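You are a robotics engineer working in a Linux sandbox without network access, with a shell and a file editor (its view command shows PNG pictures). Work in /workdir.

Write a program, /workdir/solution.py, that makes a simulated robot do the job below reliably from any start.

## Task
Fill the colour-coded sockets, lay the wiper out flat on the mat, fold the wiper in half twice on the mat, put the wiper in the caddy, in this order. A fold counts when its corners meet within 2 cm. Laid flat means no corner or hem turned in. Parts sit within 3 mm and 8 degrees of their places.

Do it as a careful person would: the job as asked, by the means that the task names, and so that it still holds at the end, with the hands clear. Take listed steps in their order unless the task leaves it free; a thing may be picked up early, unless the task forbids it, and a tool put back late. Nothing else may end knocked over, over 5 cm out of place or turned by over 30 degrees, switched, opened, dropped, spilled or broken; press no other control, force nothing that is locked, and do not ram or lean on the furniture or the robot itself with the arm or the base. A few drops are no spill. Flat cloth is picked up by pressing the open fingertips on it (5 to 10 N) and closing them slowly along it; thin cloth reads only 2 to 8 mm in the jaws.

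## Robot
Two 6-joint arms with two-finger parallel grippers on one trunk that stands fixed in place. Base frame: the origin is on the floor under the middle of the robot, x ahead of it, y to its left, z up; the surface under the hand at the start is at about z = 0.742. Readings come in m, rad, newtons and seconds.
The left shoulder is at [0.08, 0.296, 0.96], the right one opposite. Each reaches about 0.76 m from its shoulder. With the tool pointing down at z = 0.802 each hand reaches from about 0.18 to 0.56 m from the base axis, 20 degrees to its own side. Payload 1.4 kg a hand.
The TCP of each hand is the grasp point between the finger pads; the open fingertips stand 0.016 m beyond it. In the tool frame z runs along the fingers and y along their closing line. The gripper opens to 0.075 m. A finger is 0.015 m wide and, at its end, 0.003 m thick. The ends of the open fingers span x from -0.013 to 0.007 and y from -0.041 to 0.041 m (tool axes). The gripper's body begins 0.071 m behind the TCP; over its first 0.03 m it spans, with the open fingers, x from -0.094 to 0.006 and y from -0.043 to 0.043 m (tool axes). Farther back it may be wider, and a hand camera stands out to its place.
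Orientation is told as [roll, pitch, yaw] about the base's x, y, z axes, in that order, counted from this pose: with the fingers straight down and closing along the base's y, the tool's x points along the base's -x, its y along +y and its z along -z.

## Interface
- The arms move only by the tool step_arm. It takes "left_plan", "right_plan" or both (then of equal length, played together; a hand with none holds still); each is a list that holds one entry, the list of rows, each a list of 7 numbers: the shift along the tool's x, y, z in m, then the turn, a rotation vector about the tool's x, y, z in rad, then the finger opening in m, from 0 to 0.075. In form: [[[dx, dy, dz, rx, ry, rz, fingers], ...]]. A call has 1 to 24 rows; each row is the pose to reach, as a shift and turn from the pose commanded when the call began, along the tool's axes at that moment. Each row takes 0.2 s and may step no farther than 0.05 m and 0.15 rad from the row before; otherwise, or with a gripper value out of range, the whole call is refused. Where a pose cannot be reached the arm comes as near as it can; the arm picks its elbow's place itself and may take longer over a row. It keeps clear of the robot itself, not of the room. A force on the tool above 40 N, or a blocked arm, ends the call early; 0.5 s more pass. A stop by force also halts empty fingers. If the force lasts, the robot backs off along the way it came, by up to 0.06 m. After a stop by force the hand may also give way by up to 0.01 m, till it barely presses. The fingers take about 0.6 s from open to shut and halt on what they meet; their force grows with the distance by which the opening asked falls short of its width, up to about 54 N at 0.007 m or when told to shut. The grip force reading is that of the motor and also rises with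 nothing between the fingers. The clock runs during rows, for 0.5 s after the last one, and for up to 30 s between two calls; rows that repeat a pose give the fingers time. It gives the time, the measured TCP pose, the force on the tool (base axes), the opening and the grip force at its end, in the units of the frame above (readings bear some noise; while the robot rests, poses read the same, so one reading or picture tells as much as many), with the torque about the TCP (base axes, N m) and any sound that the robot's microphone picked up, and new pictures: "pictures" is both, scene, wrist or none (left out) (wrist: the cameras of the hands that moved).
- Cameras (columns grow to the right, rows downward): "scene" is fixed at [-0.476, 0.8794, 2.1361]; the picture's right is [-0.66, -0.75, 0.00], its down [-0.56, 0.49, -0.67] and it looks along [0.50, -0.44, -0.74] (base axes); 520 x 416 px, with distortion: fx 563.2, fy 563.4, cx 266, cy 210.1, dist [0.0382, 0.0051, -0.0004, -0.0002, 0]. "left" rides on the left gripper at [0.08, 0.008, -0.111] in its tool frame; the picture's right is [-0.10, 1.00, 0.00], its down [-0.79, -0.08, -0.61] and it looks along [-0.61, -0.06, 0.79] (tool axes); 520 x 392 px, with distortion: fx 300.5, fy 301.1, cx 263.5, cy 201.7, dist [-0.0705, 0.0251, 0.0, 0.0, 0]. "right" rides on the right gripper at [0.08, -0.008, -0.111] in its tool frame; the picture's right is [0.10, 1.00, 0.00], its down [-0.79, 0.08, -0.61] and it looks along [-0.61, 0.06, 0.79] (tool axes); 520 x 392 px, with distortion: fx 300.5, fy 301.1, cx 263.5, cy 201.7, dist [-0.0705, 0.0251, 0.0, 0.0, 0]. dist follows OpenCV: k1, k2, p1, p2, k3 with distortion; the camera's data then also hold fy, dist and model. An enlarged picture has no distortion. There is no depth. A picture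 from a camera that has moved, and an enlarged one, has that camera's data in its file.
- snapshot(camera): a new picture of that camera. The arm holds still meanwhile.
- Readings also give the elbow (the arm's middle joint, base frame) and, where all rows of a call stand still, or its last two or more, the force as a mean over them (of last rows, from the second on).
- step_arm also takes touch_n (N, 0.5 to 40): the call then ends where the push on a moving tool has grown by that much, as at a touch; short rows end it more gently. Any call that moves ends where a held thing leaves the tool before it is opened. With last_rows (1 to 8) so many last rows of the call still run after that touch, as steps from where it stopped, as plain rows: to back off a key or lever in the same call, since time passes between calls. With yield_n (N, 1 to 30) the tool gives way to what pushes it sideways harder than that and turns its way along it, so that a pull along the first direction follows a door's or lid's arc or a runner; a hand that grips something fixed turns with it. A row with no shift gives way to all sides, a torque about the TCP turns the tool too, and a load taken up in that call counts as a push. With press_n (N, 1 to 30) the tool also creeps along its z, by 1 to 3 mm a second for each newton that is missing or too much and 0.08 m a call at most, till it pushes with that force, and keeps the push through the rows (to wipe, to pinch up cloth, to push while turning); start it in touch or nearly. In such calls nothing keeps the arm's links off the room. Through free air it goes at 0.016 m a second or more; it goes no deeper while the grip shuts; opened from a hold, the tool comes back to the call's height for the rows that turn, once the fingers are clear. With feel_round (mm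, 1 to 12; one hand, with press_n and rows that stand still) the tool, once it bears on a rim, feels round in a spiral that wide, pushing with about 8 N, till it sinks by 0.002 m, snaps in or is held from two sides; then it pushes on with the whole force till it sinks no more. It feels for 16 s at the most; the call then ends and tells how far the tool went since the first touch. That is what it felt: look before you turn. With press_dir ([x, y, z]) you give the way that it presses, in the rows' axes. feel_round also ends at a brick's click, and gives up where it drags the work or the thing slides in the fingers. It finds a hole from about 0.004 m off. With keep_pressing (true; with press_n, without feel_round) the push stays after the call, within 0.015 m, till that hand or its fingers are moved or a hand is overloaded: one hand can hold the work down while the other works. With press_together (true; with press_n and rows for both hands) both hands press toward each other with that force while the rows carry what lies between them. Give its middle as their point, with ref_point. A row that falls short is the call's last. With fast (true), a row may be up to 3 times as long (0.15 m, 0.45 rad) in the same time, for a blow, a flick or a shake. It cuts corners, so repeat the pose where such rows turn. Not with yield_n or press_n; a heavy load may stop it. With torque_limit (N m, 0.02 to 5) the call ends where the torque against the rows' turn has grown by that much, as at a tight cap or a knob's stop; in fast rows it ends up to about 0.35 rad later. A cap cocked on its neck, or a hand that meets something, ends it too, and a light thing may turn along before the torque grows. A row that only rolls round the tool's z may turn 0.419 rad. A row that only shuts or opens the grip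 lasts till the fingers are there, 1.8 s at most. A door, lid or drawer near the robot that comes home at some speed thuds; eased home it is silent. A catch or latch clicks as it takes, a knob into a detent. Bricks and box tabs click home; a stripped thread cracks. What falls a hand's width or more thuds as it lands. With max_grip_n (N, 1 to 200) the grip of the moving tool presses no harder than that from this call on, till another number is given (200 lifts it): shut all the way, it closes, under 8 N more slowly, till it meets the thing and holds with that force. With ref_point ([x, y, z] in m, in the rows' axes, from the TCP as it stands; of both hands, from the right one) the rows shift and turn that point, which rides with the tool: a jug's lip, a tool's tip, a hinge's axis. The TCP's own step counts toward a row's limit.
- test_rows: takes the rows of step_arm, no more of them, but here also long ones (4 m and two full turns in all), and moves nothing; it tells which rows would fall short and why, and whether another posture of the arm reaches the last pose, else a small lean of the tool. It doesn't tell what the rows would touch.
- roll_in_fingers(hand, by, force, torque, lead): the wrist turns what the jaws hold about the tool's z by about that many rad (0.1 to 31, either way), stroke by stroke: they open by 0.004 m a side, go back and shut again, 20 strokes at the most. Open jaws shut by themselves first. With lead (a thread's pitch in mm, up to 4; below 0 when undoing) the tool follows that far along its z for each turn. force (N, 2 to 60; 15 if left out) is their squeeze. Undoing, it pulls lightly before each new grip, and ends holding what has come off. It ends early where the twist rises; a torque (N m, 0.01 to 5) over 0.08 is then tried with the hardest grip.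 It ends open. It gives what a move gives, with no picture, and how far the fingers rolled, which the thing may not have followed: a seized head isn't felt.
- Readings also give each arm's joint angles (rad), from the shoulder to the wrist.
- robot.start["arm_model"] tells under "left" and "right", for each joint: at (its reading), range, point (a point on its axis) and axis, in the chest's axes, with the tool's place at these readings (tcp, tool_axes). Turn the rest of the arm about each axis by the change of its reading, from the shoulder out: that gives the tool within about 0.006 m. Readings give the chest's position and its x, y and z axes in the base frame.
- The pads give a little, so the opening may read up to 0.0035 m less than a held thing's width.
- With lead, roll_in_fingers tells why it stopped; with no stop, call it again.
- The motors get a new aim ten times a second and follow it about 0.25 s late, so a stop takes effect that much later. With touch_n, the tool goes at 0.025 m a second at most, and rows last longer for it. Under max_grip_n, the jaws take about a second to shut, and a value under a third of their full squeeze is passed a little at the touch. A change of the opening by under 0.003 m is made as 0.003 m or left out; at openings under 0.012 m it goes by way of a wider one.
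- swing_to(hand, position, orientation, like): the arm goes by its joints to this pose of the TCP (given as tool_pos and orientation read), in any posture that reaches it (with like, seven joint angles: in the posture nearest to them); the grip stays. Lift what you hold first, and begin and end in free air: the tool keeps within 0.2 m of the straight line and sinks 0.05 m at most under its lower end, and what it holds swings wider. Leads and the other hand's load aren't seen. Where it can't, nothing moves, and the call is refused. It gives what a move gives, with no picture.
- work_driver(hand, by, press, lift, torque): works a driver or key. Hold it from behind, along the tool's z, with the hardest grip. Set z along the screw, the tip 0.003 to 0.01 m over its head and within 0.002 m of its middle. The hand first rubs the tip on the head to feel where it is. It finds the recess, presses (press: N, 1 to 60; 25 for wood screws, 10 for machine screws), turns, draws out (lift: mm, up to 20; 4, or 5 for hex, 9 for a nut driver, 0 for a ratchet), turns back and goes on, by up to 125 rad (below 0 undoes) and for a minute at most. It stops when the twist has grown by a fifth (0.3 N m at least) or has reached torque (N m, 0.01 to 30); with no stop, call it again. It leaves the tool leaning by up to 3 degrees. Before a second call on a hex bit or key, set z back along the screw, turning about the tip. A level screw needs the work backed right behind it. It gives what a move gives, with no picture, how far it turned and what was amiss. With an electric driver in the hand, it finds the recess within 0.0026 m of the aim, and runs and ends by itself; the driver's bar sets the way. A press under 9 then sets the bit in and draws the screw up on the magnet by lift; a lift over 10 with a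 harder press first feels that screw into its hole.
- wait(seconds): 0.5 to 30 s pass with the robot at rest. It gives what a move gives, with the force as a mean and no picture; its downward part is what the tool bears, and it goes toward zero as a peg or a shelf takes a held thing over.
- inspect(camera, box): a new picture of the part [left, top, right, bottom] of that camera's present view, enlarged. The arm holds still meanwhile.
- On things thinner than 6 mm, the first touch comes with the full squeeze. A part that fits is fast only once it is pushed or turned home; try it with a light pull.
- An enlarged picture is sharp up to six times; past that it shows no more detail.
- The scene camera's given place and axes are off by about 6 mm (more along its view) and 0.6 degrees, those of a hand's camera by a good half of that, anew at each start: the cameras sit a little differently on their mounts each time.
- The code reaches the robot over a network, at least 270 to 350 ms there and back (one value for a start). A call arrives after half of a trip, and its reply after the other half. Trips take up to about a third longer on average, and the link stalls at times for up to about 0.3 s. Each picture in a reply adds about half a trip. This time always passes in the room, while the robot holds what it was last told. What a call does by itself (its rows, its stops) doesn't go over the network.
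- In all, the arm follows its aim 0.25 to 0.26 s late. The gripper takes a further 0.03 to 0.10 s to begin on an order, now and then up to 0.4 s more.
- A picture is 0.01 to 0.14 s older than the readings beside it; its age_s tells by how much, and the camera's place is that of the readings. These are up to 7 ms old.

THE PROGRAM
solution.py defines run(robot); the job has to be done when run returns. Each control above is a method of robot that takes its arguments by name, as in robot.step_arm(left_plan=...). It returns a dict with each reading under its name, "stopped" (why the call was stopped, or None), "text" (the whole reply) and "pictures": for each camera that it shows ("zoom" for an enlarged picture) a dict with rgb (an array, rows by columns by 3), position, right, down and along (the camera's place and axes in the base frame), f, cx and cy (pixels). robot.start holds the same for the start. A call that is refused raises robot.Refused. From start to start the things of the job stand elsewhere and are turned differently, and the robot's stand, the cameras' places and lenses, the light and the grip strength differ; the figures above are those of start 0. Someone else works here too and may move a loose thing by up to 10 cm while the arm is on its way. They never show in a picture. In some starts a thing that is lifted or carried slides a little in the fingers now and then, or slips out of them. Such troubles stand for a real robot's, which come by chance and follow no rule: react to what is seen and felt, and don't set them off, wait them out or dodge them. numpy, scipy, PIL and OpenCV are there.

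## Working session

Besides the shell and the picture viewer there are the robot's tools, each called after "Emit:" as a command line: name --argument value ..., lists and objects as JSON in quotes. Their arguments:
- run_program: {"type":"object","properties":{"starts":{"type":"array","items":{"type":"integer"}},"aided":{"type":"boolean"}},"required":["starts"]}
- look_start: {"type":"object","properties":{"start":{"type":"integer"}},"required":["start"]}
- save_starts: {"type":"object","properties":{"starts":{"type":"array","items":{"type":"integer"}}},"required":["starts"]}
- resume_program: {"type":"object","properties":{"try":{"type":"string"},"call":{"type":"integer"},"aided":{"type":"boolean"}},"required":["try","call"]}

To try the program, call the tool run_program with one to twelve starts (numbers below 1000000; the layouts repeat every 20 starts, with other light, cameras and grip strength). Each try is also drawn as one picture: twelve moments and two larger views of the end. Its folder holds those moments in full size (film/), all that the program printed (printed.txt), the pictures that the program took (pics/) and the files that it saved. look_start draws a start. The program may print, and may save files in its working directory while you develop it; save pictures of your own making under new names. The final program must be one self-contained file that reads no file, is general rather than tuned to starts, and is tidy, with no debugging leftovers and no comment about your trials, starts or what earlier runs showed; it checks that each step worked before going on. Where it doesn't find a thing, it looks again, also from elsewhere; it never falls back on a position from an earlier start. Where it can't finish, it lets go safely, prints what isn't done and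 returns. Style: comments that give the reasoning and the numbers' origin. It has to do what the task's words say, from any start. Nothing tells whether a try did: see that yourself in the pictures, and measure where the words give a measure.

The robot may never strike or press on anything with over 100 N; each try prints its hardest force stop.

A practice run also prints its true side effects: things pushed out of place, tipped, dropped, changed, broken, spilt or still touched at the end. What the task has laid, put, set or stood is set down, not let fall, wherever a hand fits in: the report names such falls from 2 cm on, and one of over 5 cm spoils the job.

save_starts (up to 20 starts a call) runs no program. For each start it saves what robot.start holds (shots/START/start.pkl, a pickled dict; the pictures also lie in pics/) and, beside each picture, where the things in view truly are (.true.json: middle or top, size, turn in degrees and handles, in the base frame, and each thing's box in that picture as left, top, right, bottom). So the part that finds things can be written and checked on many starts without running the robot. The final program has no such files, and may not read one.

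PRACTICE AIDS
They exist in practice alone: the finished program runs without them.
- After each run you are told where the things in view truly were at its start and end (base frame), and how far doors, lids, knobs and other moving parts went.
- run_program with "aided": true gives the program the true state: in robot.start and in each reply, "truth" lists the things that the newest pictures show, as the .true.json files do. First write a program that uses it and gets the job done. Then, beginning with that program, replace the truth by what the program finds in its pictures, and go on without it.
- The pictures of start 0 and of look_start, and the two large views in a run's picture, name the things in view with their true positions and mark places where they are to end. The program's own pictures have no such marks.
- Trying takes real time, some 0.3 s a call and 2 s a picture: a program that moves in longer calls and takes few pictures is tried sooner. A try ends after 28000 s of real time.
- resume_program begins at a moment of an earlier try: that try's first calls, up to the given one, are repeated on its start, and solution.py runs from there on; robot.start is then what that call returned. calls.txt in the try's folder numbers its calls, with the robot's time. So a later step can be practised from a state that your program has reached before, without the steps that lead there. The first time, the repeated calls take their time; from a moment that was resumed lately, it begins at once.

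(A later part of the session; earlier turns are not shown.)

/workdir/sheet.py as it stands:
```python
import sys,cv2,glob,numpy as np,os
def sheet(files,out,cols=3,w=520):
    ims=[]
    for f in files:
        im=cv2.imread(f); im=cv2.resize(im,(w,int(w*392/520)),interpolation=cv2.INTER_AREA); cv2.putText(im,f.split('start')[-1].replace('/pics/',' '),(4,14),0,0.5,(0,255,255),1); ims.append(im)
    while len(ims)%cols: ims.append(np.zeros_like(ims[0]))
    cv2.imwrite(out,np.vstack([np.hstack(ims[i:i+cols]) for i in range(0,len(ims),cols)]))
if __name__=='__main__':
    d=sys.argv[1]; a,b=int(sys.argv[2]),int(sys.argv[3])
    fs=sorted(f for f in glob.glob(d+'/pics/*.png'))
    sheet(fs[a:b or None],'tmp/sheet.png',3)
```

```bash
cd /workdir && sed -n 1,700p solution.py
```

```text
"""Fills the caddy's colour-coded sockets, then lays the wiper out, folds it twice and puts it in the caddy.

The arms read their own poses several degrees wrong, so both are first calibrated against the mat's grid.  From then
on the work goes in single moves, each chosen from fresh pictures: a move that fails, or a thing that someone has
moved, only changes what is done next.  Lengths are in m, angles in rad and forces in N, all in the base frame.
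"""

import copy
from contextlib import suppress

import cv2
import numpy as np
from scipy import ndimage
from scipy.optimize import least_squares
from scipy.spatial.transform import Rotation

# ---------------------------------------------------------------------------------------------
# Geometry and cameras
# ---------------------------------------------------------------------------------------------

MAT_Z = 0.742                       # the work surface, as given
TABLE_Z = MAT_Z - 0.002             # the mat is 2 mm thick
OPEN = 0.075                        # the widest opening of the fingers
TIP = np.array([0.0, 0.0, 0.016])   # the fingertips in the tool frame; all poses below are theirs
DOWN = np.diag([-1.0, 1.0, -1.0])   # the tool's axes at roll = pitch = yaw = 0
UP = np.array([0.0, 0.0, 1.0])


class Unfinished(Exception):
    """A step can't be done; the text says why."""


def turn(rotvec):
    return Rotation.from_rotvec(rotvec).as_matrix()


def rotvec(matrix):
    return Rotation.from_matrix(matrix).as_rotvec()


def unit(v):
    v = np.asarray(v, float)
    return v / np.linalg.norm(v, axis=-1, keepdims=True)


def dist(a, b):
    return np.linalg.norm(np.asarray(a, float) - b, axis=-1)


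def wrap(value, period=2 * np.pi):
    return (value + period / 2) % period - period / 2


def heading(angle):
    return np.array([np.cos(angle), np.sin(angle)])


def angle_of(v):
    return float(np.arctan2(v[1], v[0]))


def across(v):
    """The plane vector a quarter turn to the left of v."""
    return np.stack([-v[..., 1], v[..., 0]], -1)


def turned(v, angle):
    """Plane vectors turned to the left by angles."""
    return np.cos(angle)[..., None] * v + np.sin(angle)[..., None] * across(v)


def at(xy, z):
    """Plane points with a height added."""
    xy = np.asarray(xy, float)[..., :2]
    return np.concatenate([xy, np.broadcast_to(z, xy.shape[:-1])[..., None]], -1)


def orthonormal(matrix):
    u, _, vt = np.linalg.svd(matrix)
    return u @ vt


def tool(yaw, tilt=0.0, roll=0.0):
    """Tool axes for a hand that faces `yaw`, its fingers leaning that way by `tilt`."""
    return Rotation.from_euler("ZYX", [yaw, -tilt, roll]).as_matrix() @ DOWN


def between(a, b, share):
    """The pose (place, axes) that share of the way from pose a to pose b."""
    return a[0] + share * (b[0] - a[0]), a[1] @ turn(share * rotvec(a[1].T @ b[1]))


def glide(poses, pace):
    """Poses that lead through the given ones, in steps of at most `pace` m."""
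    return [between(a, b, share) for a, b in zip(poses, poses[1:])
            for share in np.linspace(0, 1, int(dist(a[0], b[0]) / pace) + 2)[1:]]


class Camera:
    """A picture together with the pose and lens that took it."""

    def __init__(self, picture):
        self.rgb = picture["rgb"]
        self.p = np.array(picture["position"], float)
        self.R = orthonormal(np.stack([picture["right"], picture["down"], picture["along"]], 1))
        self.f = picture["f"]
        self.K = np.array([[self.f, 0, picture["cx"]], [0, picture.get("fy", self.f), picture["cy"]], [0, 0, 1.0]])
        self.lens = np.array(picture.get("dist", np.zeros(5)), float)
        self.clear = np.ones(self.rgb.shape[:2], bool)      # the pixels that the robot doesn't hide

    def placed(self, p, R):
        other = copy.copy(self)
        other.p, other.R = p, R
        return other

    def nudged(self, step):
        """Shifted by step[:3] and turned by step[3:] about its own place, in base axes."""
        return self.placed(self.p + step[:3], turn(step[3:6]) @ self.R)

    def pixel(self, points):
        q = (np.asarray(points, float) - self.p) @ self.R
        depth = np.maximum(q[..., 2], 1e-4)
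        x, y = q[..., 0] / depth, q[..., 1] / depth
        r2 = np.minimum(x * x + y * y, 3.0)     # the lens polynomial means nothing far outside
        k1, k2, p1, p2, k3 = self.lens
        gain = 1 + r2 * (k1 + r2 * (k2 + r2 * k3))
        xd = x * gain + 2 * p1 * x * y + p2 * (r2 + 2 * x * x)
        yd = y * gain + p1 * (r2 + 2 * y * y) + 2 * p2 * x * y
        return np.stack([self.K[0, 0] * xd + self.K[0, 2], self.K[1, 1] * yd + self.K[1, 2]], -1)

    def ray(self, pixels):
        pixels = np.asarray(pixels, float)
        flat = cv2.undistortPoints(pixels.reshape(-1, 1, 2), self.K, self.lens).reshape(pixels.shape)
        return at(flat, 1.0) @ self.R.T

    def on_plane(self, pixels, z):
        d = self.ray(pixels)
        return (self.p + d * ((z - self.p[2]) / np.minimum(d[..., 2], -1e-3))[..., None])[..., :2]

    def inside(self, pixels, margin=2):
        height, width = self.rgb.shape[:2]
        return ((pixels >= margin) & (pixels <= [width - 1 - margin, height - 1 - margin])).all(-1)

    def sample(self, image, points):
        """Values of an image of this camera where the points appear (0 outside it)."""
        return sample(image, self.pixel(points))


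def sample(image, pixels):
    pixels = np.clip(pixels, -10, 1e4)
    rows = [pixels[..., 1], pixels[..., 0]]
    image = np.asarray(image, np.float32)
    if image.ndim == 2:
        return ndimage.map_coordinates(image, rows, order=1)
    return np.stack([ndimage.map_coordinates(image[..., c], rows, order=1) for c in range(image.shape[2])], -1)


def smooth(image, sigma):
    return cv2.GaussianBlur(np.asarray(image, np.float32), (0, 0), sigma)


def disc(radius):
    return cv2.getStructuringElement(cv2.MORPH_ELLIPSE, (2 * radius + 1, 2 * radius + 1))


def opened(mask, radius):
    return cv2.morphologyEx(mask.astype(np.uint8), cv2.MORPH_OPEN, disc(radius)) > 0


def grown(mask, radius):
    return cv2.dilate(mask.astype(np.uint8), disc(radius)) > 0


def plane_grid(centre, half, step):
    """Plane points round a centre; the first index runs along x, the second along y."""
    axes = [c + np.arange(-h, h + step / 2, step) for c, h in zip(centre, np.broadcast_to(half, 2))]
    return np.stack(np.meshgrid(*axes, indexing="ij"), -1)


# ---------------------------------------------------------------------------------------------
# Colours and edges
# ---------------------------------------------------------------------------------------------

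TABLE_TINTS = np.array([0.11, 0.21])        # the wooden top, in light that shows the caddy as grey


def tints(rgb):
    """log(red / green) and log(green / blue): light and shade change them little."""
    red, green, blue = np.moveaxis(np.log(np.asarray(rgb, np.float32) + 8), -1, 0)
    return red - green, green - blue


def colour_cast(rgb):
    """By how much the table's tints in a picture are off; None if too little of it shows well lit."""
    off = np.stack(tints(smooth(rgb, 1)[::4, ::4]), -1) - TABLE_TINTS
    table = (np.abs(off) < [0.15, 0.13]).all(-1) & (rgb[::4, ::4, 0] > 90) & (rgb[::4, ::4, 0] < 245)
    return np.median(off[table], 0) if table.mean() > 0.04 else None


def without_cast(rgb, cast):
    return np.clip((rgb + 8.0) * np.exp([-cast[0], 0, cast[1]]) - 7.5, 0, 255).astype(np.uint8)


def colour_masks(rgb):
    """Where a picture shows each of the five colours of the code.

    Their tints are about: red (1, 0.3), green (-0.5, 0.6), blue (-0.3, -0.4), yellow (0.3, 1),
    brown (0.27, 0.48).  Brown lies so near the table's that it is judged against it.
    """
    a, b = tints(smooth(rgb, 0.7))
    warmer = 0.5 * (a - TABLE_TINTS[0]) + 0.87 * (b - TABLE_TINTS[1])
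    yellow = (b > 0.48) & (a > 0.05) & (b - a > 0.3)
    return {"red": (a > 0.5) & (a > b), "green": (a < -0.08) & (b > 0.25), "blue": b < -0.17, "yellow": yellow,
            "brown": (warmer > 0.1) & (b <= 0.6) & (a > 0.35 * b) & (a < 1.1 * b)}


def shades(camera):
    """Brightness and tints, scaled so that distances between them say how unlike two colours look."""
    if not hasattr(camera, "shades"):
        rgb = smooth(camera.rgb, 0.8)
        camera.shades = np.stack([0.7 * np.log(rgb.mean(-1) + 8), *tints(rgb)], -1)
    return camera.shades


def edge_profile(camera, pixels, normals, reach):
    """How sharply the colour changes along each normal, at half-pixel steps within `reach`."""
    steps = np.arange(-reach - 1, reach + 1.01, 0.5)
    spots = pixels[:, None] + steps[:, None] * normals[:, None]
    colours = sample(shades(camera), spots)
    seen = sample(camera.clear, spots) > 0.99
    change = np.linalg.norm(colours[:, 4:] - colours[:, :-4], axis=-1)
    return steps[2:-2], change * (seen[:, 4:] & seen[:, :-4])


def fit_edges(camera, model, guess, spread, reaches):
    """Fits a wire model to the edges in a picture.

    model(x) gives points on its edges and points a little farther along them.  x stays near `guess`
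    by `spread`; edges are sought within each of `reaches` (m) in turn.  Returns x and the share
    of the points in view that lie on an edge.
    """
    guess, spread = np.array(guess, float), np.array(spread, float)
    x, share = guess, 0.0
    for reach in reaches:
        points, onward = model(x)
        pixels = camera.pixel(points)
        normals = unit(across(camera.pixel(onward) - pixels) + 1e-9)
        scale = camera.f / np.median(dist(points, camera.p))        # pixels per metre
        steps, change = edge_profile(camera, pixels, normals, max(2, round(reach * scale)))
        # Of two edges the nearer is the likelier, however strong the other is.
        peaks = (change[:, 1:-1] >= change[:, :-2]) & (change[:, 1:-1] > change[:, 2:]) & (change[:, 1:-1] > 0.04)
        worth = peaks * np.sqrt(np.minimum(change[:, 1:-1], 0.4)) * (1 - 0.5 * (steps[1:-1] / steps[-1]) ** 2)
        best, each = worth.argmax(1) + 1, np.arange(len(pixels))
        low, top, high = (change[each, best + k] for k in (-1, 0, 1))
        offsets = steps[best] + 0.25 * (high - low) / np.maximum(2 * top - low - high, 1e-6)
        found = worth.any(1)
        if found.sum() < 12:
            return x, 0.0
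        targets = (pixels + offsets[:, None] * normals)[found]
        width = max(0.5, 0.2 * reach * scale)

        def gaps(x):
            return ((camera.pixel(model(x)[0][found]) - targets) * normals[found]).sum(1)

        def misfit(z):
            # Neighbouring points err alike, so each counts for a third.  Far ones are other edges.
            u = gaps(guess + z * spread) / width
            return np.r_[u / np.sqrt(3 * (1 + u * u / 2)), z]

        x = guess + spread * least_squares(misfit, (x - guess) / spread, max_nfev=6).x
        in_view = (sample(camera.clear, pixels) > 0.99).sum()
        share = (np.abs(gaps(x)) < max(0.8, 0.0004 * scale)).sum() / max(in_view, found.sum())
    return x, share


# ---------------------------------------------------------------------------------------------
# The arms: joint model, calibration and motion
# ---------------------------------------------------------------------------------------------

JOINTS = [0, 1, 3, 4, 5, 6]     # of the seven angles read, the third belongs to no joint
DEG = np.pi / 180

# What is unknown of an arm, as (typical value, spread); both come from fitting this model to
# pictures of the mat's grid.  The wrist's zero points are by far the largest part.
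ERRORS = np.array(
    [(0, s * DEG) for s in (0.7, 0.7, 0.7, 4, 2, 3)]                    # 0-5   joint zeros
    + [(0, s) for s in (0.02, 0.015, 0.004)]                            # 6-8   place of the arm's foot
    + [(0, 0.4 * DEG), (-0.9 * DEG, 0.3 * DEG)]                         # 9-10  lean of that foot
    + [(0, s) for s in (0.003, 0.003, 0.005)]                           # 11-13 camera on its mount
    + [(0, 0.3 * DEG)] * 3                                              # 14-16 turn of that camera
    + [(0.33 * DEG, 0.15 * DEG)] * 2                                    # 17-18 wrist sag per N m
    + [(0.16 * DEG, 0.06 * DEG)])                                       # 19    half the gears' play
STIFFNESS = np.array([80, 80, 80, 12, 12, 12])   # N m per rad, from pressing on the mat
# The open fingers' corners that the camera sees outermost: the opening and one finger's thickness apart.
APEXES = np.array([[0.0065, -0.039, -0.0012], [0.0065, 0.039, -0.0012]])
# Hulls of a shut finger and of the gripper's body, from the fingertips, as the hand's camera shows them.
FINGER = np.array([(x, y, z) for z, far, thick in ((0.001, -0.004, 0.004), (-0.08, -0.068, 0.028))
                   for x in (0.0075, far) for y in (-0.001, thick)])
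PALM = np.array([(x, y, z) for x, z, half in ((0.01, -0.073, 0.068), (-0.06, -0.065, 0.068), (-0.06, -0.125, 0.07),
                                              (0.01, -0.11, 0.05)) for y in (-half, half)])
DECK = 0.16, 0.865      # the front and the top of the robot's own deck, as the hands' cameras show them


def hand_room(p, R, opening, points):
    """How far a hand at this pose, with its camera, stays from the nearest of the points."""
    x, y, z = ((np.reshape(points, (-1, 3)) - p) @ R).T
    y, up = np.abs(y), np.maximum(-z, 0)

    def outside(*gaps):
        return np.linalg.norm([np.maximum(np.maximum(low, high), 0) for low, high in gaps], axis=0)

    # A finger is a wedge: going up, it gains 0.7 mm in breadth and 0.32 mm in thickness per mm.
    finger = outside((-0.013 - 0.7 * up - x, x - 0.008), (opening / 2 - y, y - opening / 2 - 0.003 - 0.32 * up),
                     (z, up - 0.09))
    body = outside((-0.094 - x, x - 0.01), (y - 0.07, 0), (0.072 - up, 0))
    camera = outside((-x, x - 0.1), (y - 0.025, 0), (0.12 - up, 0))
    return np.min([finger, body, camera], initial=1.0)


class Arm:
    """Turns what one arm reads into where its hand truly is, and back."""

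    def __init__(self, start, name):
        self.name = name
        self.side = 1 if name == "left" else -1
        model = start["arm_model"][name]
        origin, axes = np.array(start["chest position"]), np.array(start["chest axes"]).T
        self.home = np.array(model["at"])[JOINTS]
        self.limits = np.array(model["range"])[JOINTS]
        self.pivots = origin + np.array(model["point"])[JOINTS] @ axes.T
        self.axes = unit(np.array(model["axis"])[JOINTS] @ axes.T)
        self.home_R = orthonormal(axes @ np.array(model["tool_axes"]).T)
        self.home_p = origin + axes @ model["tcp"] + self.home_R @ TIP
        self.foot = self.pivots[0, :2]

        self.errors = ERRORS[:, 0].copy()
        self.sightings = []         # (joint angles, their last directions, camera as read, camera as seen)
        self.apex_rays = None       # directions of the open fingertips in the camera's frame
        self.casts = []             # the colour cast of each picture that has shown the table
< truncated lines 340-412 >
...elf.mount_R.T
        p = camera.p - R @ self.mount_p
        true = self.camera_at(*self.correct(p, R, self.q, self.way), camera)
        true.reading = self.q, self.way, p, R
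        true.clear = self.unhidden(camera, self.width)
        if true.p[0] < DECK[0] + 0.02:      # from here the deck may be in the way
            size = camera.rgb.shape[1::-1]
            pixels = plane_grid(np.divide(size, 2), np.divide(size, 2), 4).transpose(1, 0, 2)
            past_deck = (true.on_plane(pixels, DECK[1])[..., 0] > DECK[0] + 0.003).astype(np.uint8)
            true.clear &= cv2.resize(past_deck, size) > 0
        return true

    def unhidden(self, camera, opening):
        """The pixels of this hand's camera that its own gripper leaves free."""
        view = self.camera_at(np.zeros(3), np.eye(3), camera)
        hidden = np.zeros(camera.rgb.shape[:2], np.uint8)
        for corners in (FINGER + [0, opening / 2, 0], (FINGER + [0, opening / 2, 0]) * [1, -1, 1], PALM):
            cv2.fillConvexPoly(hidden, cv2.convexHull(np.round(view.pixel(corners)).astype(np.int32)), 1)
        return hidden == 0

    def learn(self, seen):
        """Refits the errors with one more picture whose true pose is known."""
        self.sightings.append((*seen.reading, seen.p, seen.R))
        self.refit()

    def refit(self):
        q, way, p, R, seen_p, seen_R = map(np.array, zip(*self.sightings))

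        def misfit(scaled, trust):
            e = ERRORS[:, 0] + scaled * ERRORS[:, 1]
            true_p, true_R = self.correct(p, R, q, way, e)
            mount_p, mount_R = self.mount(e)
            # A grid picture gives the camera's pose to about 0.5 mm and 0.1 degrees.
            each = np.hstack([(true_p + true_R @ mount_p - seen_p) / 0.0005,
                              rotvec(true_R @ mount_R @ np.swapaxes(seen_R, 1, 2)) / (0.1 * DEG)])
            rest = [scaled]
            if self.apex_rays is not None:
                rays = self.apex_rays @ mount_R.T
                rays = rays / rays[:, 2:]
                apex = mount_p + rays.mean(0) * np.ptp(APEXES[:, 1]) / np.ptp(rays[:, 1])
                rest.append((apex - APEXES.mean(0)) / [0.0005, 0.0004, 0.0008])
            return np.concatenate([(each * trust[:, None]).ravel(), *rest])

        scaled, trust = (self.errors - ERRORS[:, 0]) / ERRORS[:, 1], np.ones(len(q))
        for _ in range(3):      # pictures that disagree with the others count for less each round
            scaled = least_squares(misfit, scaled, args=(trust,), max_nfev=4).x
            each = misfit(scaled, np.ones(len(q)))[:6 * len(q)].reshape(-1, 6)
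            trust = 1 / np.sqrt(1 + (each ** 2).mean(1) / 4)
        self.errors = ERRORS[:, 0] + scaled * ERRORS[:, 1]

    def solve(self, p, R, q=None):
        """Joint angles, as read, that truly put the fingertips at the pose; None if out of reach."""
        q = self.q if q is None else q
        for _ in range(25):
            p0, R0, axes, pivots = self.chain(q)
            p1, R1 = self.correct(p0, R0, q)
            miss = np.r_[p - p1, 0.2 * rotvec(R @ R1.T)]        # 0.2 m: about the hand's length
            if np.linalg.norm(miss) < 1e-4:
                return q
            jacobian = np.vstack([np.cross(axes, p0 - pivots).T, 0.2 * axes.T])
            step = np.linalg.solve(jacobian.T @ jacobian + 1e-5 * np.eye(6), jacobian.T @ miss)
            moved = np.clip(q + step * min(1, 0.5 / np.abs(step).max()), *self.limits.T)
            moved[2] = max(moved[2], 0.3)       # the elbow is straight at about 0.24 rad; stay above it
            if np.abs(moved - q).max() < 1e-5:
                break
            q = moved
        return None

    def strain(self, q, force):
        """By how much the soft joints must be commanded past q to press straight down with a force."""
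        p, _, axes, pivots = self.chain(q)
        return -force * np.cross(axes, p - pivots)[:, 2] / STIFFNESS

    def ease(self, p, R):
        """How far (rad) the pose keeps every joint from its end and the elbow from straight."""
        q = self.solve(p, R, self.home)
        if q is None:
            return -1.0
        return min((q - self.limits[:, 0]).min(), (self.limits[:, 1] - q).min(), (q[2] - 0.45) / 2)

    def least_lean(self, points, axes, least=0.0):
        """The smallest lean for which the hand, turned to axes(lean), reaches all the points; else 0.7."""
        for lean in np.arange(least, 0.66, 0.075):
            if all(self.ease(p, axes(lean)) > 0.03 for p in points):
                return lean
        return 0.7

    def least_tilt(self, points, yaw, least=0.0, roll=0.0):
        return self.least_lean(points, lambda tilt: tool(yaw, tilt, roll), least)

    def outward(self, point):
        """The direction in which the arm points when it reaches for a point."""
        return angle_of(np.asarray(point)[:2] - self.foot)


class Rig:
    """Both arms and the robot's calls, in true coordinates."""

    def __init__(self, robot):
        self.robot = robot
        self.left, self.right = self.arms = Arm(robot.start, "left"), Arm(robot.start, "right")
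        self.scene = Camera(robot.start["pictures"]["scene"])
        self.mat = None             # the mat's middle, once it is found

    def step(self, rows, **options):
        """One call of step_arm; `rows` maps each arm that moves to its rows."""
        plans = {f"{arm.name}_plan": [[[float(v) for v in row] for row in plan]] for arm, plan in rows.items()}
        try:
            reply = self.robot.step_arm(**plans, pictures="none", **options)
        except self.robot.Refused as refusal:
            raise Unfinished(f"a move was refused: {refusal}") from None
        for arm in self.arms:
            arm.read(reply)
        for arm, plan in rows.items():
            arm.gap = float(plan[-1][6])
        return reply

    def follow(self, paths, **options):
        """Runs each arm through its list of (place, axes, opening), all lists equally long.

        A fourth entry, if there is one, is a force (N) with which the tips are to press down there.
        Returns why the robot stopped early, or None.
        """
        aims = {}
        for arm, path in paths.items():
            q, aims[arm] = arm.q, []
            for p, R, gap, *press in path:
                q = arm.solve(p, R, q)
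                if q is None:
                    raise Unfinished(f"the {arm.name} hand can't reach {np.round(p, 3)}")
                p, R = arm.chain(q + arm.strain(q, sum(press)))[:2]
                aims[arm].append((p - R @ TIP, R, gap))
        rows = {arm: [(arm.command[0] - arm.command[1] @ TIP, arm.command[1], arm.gap)] for arm in aims}
        for i in range(len(path)):      # rows longer than the robot takes (0.05 m, 0.15 rad) are split
            pairs = {arm: (rows[arm][-1], aims[arm][i]) for arm in aims}
            count = int(max(max(dist(a[0], b[0]) / 0.048, np.linalg.norm(rotvec(a[1].T @ b[1])) / 0.145)
                            for a, b in pairs.values())) + 1
            for arm, (a, b) in pairs.items():
                rows[arm] += [(*between(a, b, (k + 1) / count), b[2]) for k in range(count)]
        for first in range(0, len(rows[arm]) - 1, 24):
            plans = {}
            for arm, plan in rows.items():
                p0, R0, _ = plan[first]
                plans[arm] = [[*(R0.T @ (p - p0)), *rotvec(R0.T @ R), gap] for p, R, gap in plan[first + 1:first + 25]]
            reply = self.step(plans, **options)
            stopped = reply["stopped"] or ("a row fell short" if "short" in reply["text"] else None)
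            for arm, plan in rows.items():
                p, R, _ = plan[:first + 25][-1]
                arm.command = p + R @ TIP, R
            if stopped:
                # After a stop the robot takes the places reached as its command, for both arms.
                for arm in self.arms if reply["stopped"] else rows:
                    arm.command, arm.anchored = (arm.read_p, arm.read_R), False
                return stopped
        return None

    def line(self, goals, pace=0.04, hold=0):
        """Straight paths from the commanded poses to the goals, in rows of at most `pace` m."""
        starts, count = {}, 1
        for arm, (p, R, _) in goals.items():
            q = arm.solve(*arm.correct(*arm.command, arm.q))
            starts[arm] = p0, R0 = arm.correct(*arm.command, arm.q if q is None else q)
            count = max(count, dist(p, p0) / pace, np.linalg.norm(rotvec(R0.T @ R)) / min(0.12, 6 * pace))
        shares = np.r_[np.linspace(0, 1, int(np.ceil(count)) + 1)[1:], np.ones(hold)]
        paths = {}
        for arm, (p, R, gap) in goals.items():
            paths[arm] = [(*between(starts[arm], (p, R), s), arm.gap if gap is None else gap) for s in shares]
        return paths

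    def move(self, goals, pace=0.04, hold=0, **options):
        """Moves arms straight to their (place, axes, opening); an opening of None stays."""
        return self.follow(self.line(goals, pace, hold), **options)

    def fly(self, goals, pace=0.04, hold=0, **options):
        """A move that ends in free air, and must not be stopped."""
        stopped = self.move(goals, pace, hold, **options)
        if stopped:
            raise Unfinished(f"a move was cut short: {stopped}")
        for arm, (p, _, _) in goals.items():
            if not arm.anchored and p[2] > MAT_Z + 0.07:
                self.anchor(arm)

    def withdraw(self, arms, height, pace=0.04):
        """Raises hands to a height.  Where that is out of reach, they come more upright, or else draw in."""
        goals = {}
        for arm in arms:
            p, R = arm.pose
            for share, back in [(share, 0) for share in (0, 0.3, 0.6, 1)] + [(0, 0.015 * k) for k in range(1, 10)]:
                goals[arm] = (at(p[:2] - back * heading(arm.outward(p)), max(p[2], height)),
                              turn(share * np.cross(UP, R[:, 2])) @ R, None)
                if arm.ease(*goals[arm][:2]) > 0.01:
                    break
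        self.fly(goals, pace)

    def anchor(self, arm):
        """Rows count from the last command, which a stop leaves uncertain; a swing names it outright."""
        p, R = arm.command
        try:
            reply = self.robot.swing_to(hand=arm.name, position=(p - R @ TIP).tolist(),
                                        orientation=Rotation.from_matrix(R @ DOWN).as_euler("xyz").tolist(),
                                        like=np.insert(arm.q, 2, 0).tolist())
        except self.robot.Refused:
            return
        arm.read(reply)
        arm.anchored = True

    def allows(self, arm, poses):
        """Whether the robot would take a hand through these poses; it keeps it clear of its own body."""
        (p0, R0), q, rows = arm.command, arm.q, []
        for p, R in poses:
            q = arm.solve(p, R, q)
            if q is None:
                return False
            p, R = arm.chain(q)[:2]
            rows.append([float(v) for v in (*(R0.T @ (p - R @ TIP - p0 + R0 @ TIP)), *rotvec(R0.T @ R), arm.gap)])
        return "short" not in self.robot.test_rows(**{f"{arm.name}_plan": [rows]})["text"]

    def grip(self, openings, rows=3, **options):
        """Sets the fingers without moving the arms."""
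        return self.step({arm: [[0] * 6 + [gap]] * rows for arm, gap in openings.items()}, **options)

    def look(self, arm, box=None):
        """A picture from a hand, enlarged to `box` if given, with the camera's true pose."""
        if arm.stretched:       # a move to or from a nearly straight elbow leaves the wrist swinging for a second
            arm.read(self.robot.wait(seconds=1.2))
        if box is None:
            return arm.true_camera(self.robot.snapshot(camera=arm.name)["pictures"][arm.name])
        return arm.true_camera(self.robot.inspect(camera=arm.name, box=[int(v) for v in box])["pictures"]["zoom"])


# ---------------------------------------------------------------------------------------------
# The mat: its printed grid is the ruler by which both arms are calibrated
# ---------------------------------------------------------------------------------------------

MAT_HALF = np.array([0.235, 0.21])      # 9 by 8 cells and a border of 1 cm
CELL = 0.05
GRID_PHASE = np.array([CELL / 2, 0.0])  # with 9 cells along x, the middle lies between two lines


def mat_colour(rgb, strict=1.15):
    red, green, blue = np.moveaxis(np.asarray(rgb, np.float32), -1, 0)
    return (green > strict * red + 3) & (blue > (0.5 + strict / 2) * red + 3) & (green > 0.8 * blue)


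def table_colour(rgb):
    red, green, blue = np.moveaxis(np.asarray(rgb, np.float32), -1, 0)
    return (red > 1.1 * blue) & (green > 1.03 * blue) & (green > 0.7 * red) & (red > 0.95 * green) & (red > 80)


def grid_line_pixels(rgb):
    """Sub-pixel points on the mat's thin bright lines, and the lines' directions there."""
    grey = smooth(rgb[..., :2].mean(-1), 1.2)
    gx, gy = cv2.Sobel(grey, -1, 1, 0) / 8, cv2.Sobel(grey, -1, 0, 1) / 8
    xx, yy, xy = (cv2.Sobel(grey, -1, *order) / 4 for order in ((2, 0), (0, 2), (1, 1)))
    bend = (xx + yy) / 2 - np.hypot((xx - yy) / 2, xy)          # strongly negative across a bright line
    normal = 0.5 * np.arctan2(2 * xy, xx - yy) + np.pi / 2
    nx, ny = np.cos(normal), np.sin(normal)
    crest = -(gx * nx + gy * ny) / np.minimum(bend, -1e-3)
    good = ~grown(~mat_colour(cv2.medianBlur(rgb, 11)), 1) & (bend < -1.2)
    good &= np.maximum(np.abs(crest * nx), np.abs(crest * ny)) < 0.55
    good[:3] = good[-3:] = good[:, :3] = good[:, -3:] = False
    v, u = np.nonzero(good)
    return np.stack([u + (crest * nx)[good], v + (crest * ny)[good]], 1), np.stack([-ny[good], nx[good]], 1)


def fit_grid(camera, middle):
    """The camera as the grid shows it, given the mat's middle; None if too little grid is seen.

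    The grid repeats, so the place returned is the fitting one nearest to the camera's given place.
    """
    pixels, tangents = grid_line_pixels(camera.rgb)
    if len(pixels) < 400:
        return None
    rays = unit(camera.ray(pixels))
    normals = unit(np.cross(rays, camera.ray(pixels + tangents)))
    fixed = (np.abs(normals[:, 0]) < np.abs(normals[:, 1])).astype(int)    # the coordinate a line holds fixed

    # The turn first: each straight piece spans a plane with the camera that must hold the x or y axis.
    usable = np.abs(normals[:, :2]).min(1) < 0.3
    cells = np.round(pixels).astype(int)
    planes, runs, weights, straight = [], [], [], np.zeros(len(pixels), bool)
    for axis in (0, 1):
        chosen = np.nonzero(usable & (fixed == axis))[0]
        mask = np.zeros(camera.rgb.shape[:2], np.uint8)
        mask[cells[chosen, 1], cells[chosen, 0]] = 1
        pieces = cv2.connectedComponents(mask)[1][cells[chosen, 1], cells[chosen, 0]]
        for piece in np.nonzero(np.bincount(pieces) >= 12)[0]:
            members = chosen[pieces == piece]
            _, spread, vt = np.linalg.svd(rays[members], full_matrices=False)
```

```bash
cd /workdir && python - <<'E'
from sheet import sheet
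import glob
fs=[]
for s in (116,123):
    f=sorted(glob.glob(f'runs/191_start{s}/pics/*_left.png'))
    fs+=f[-6:]
sheet(fs,'tmp/sheet.png',3)
E
```

```text
(no output)
```

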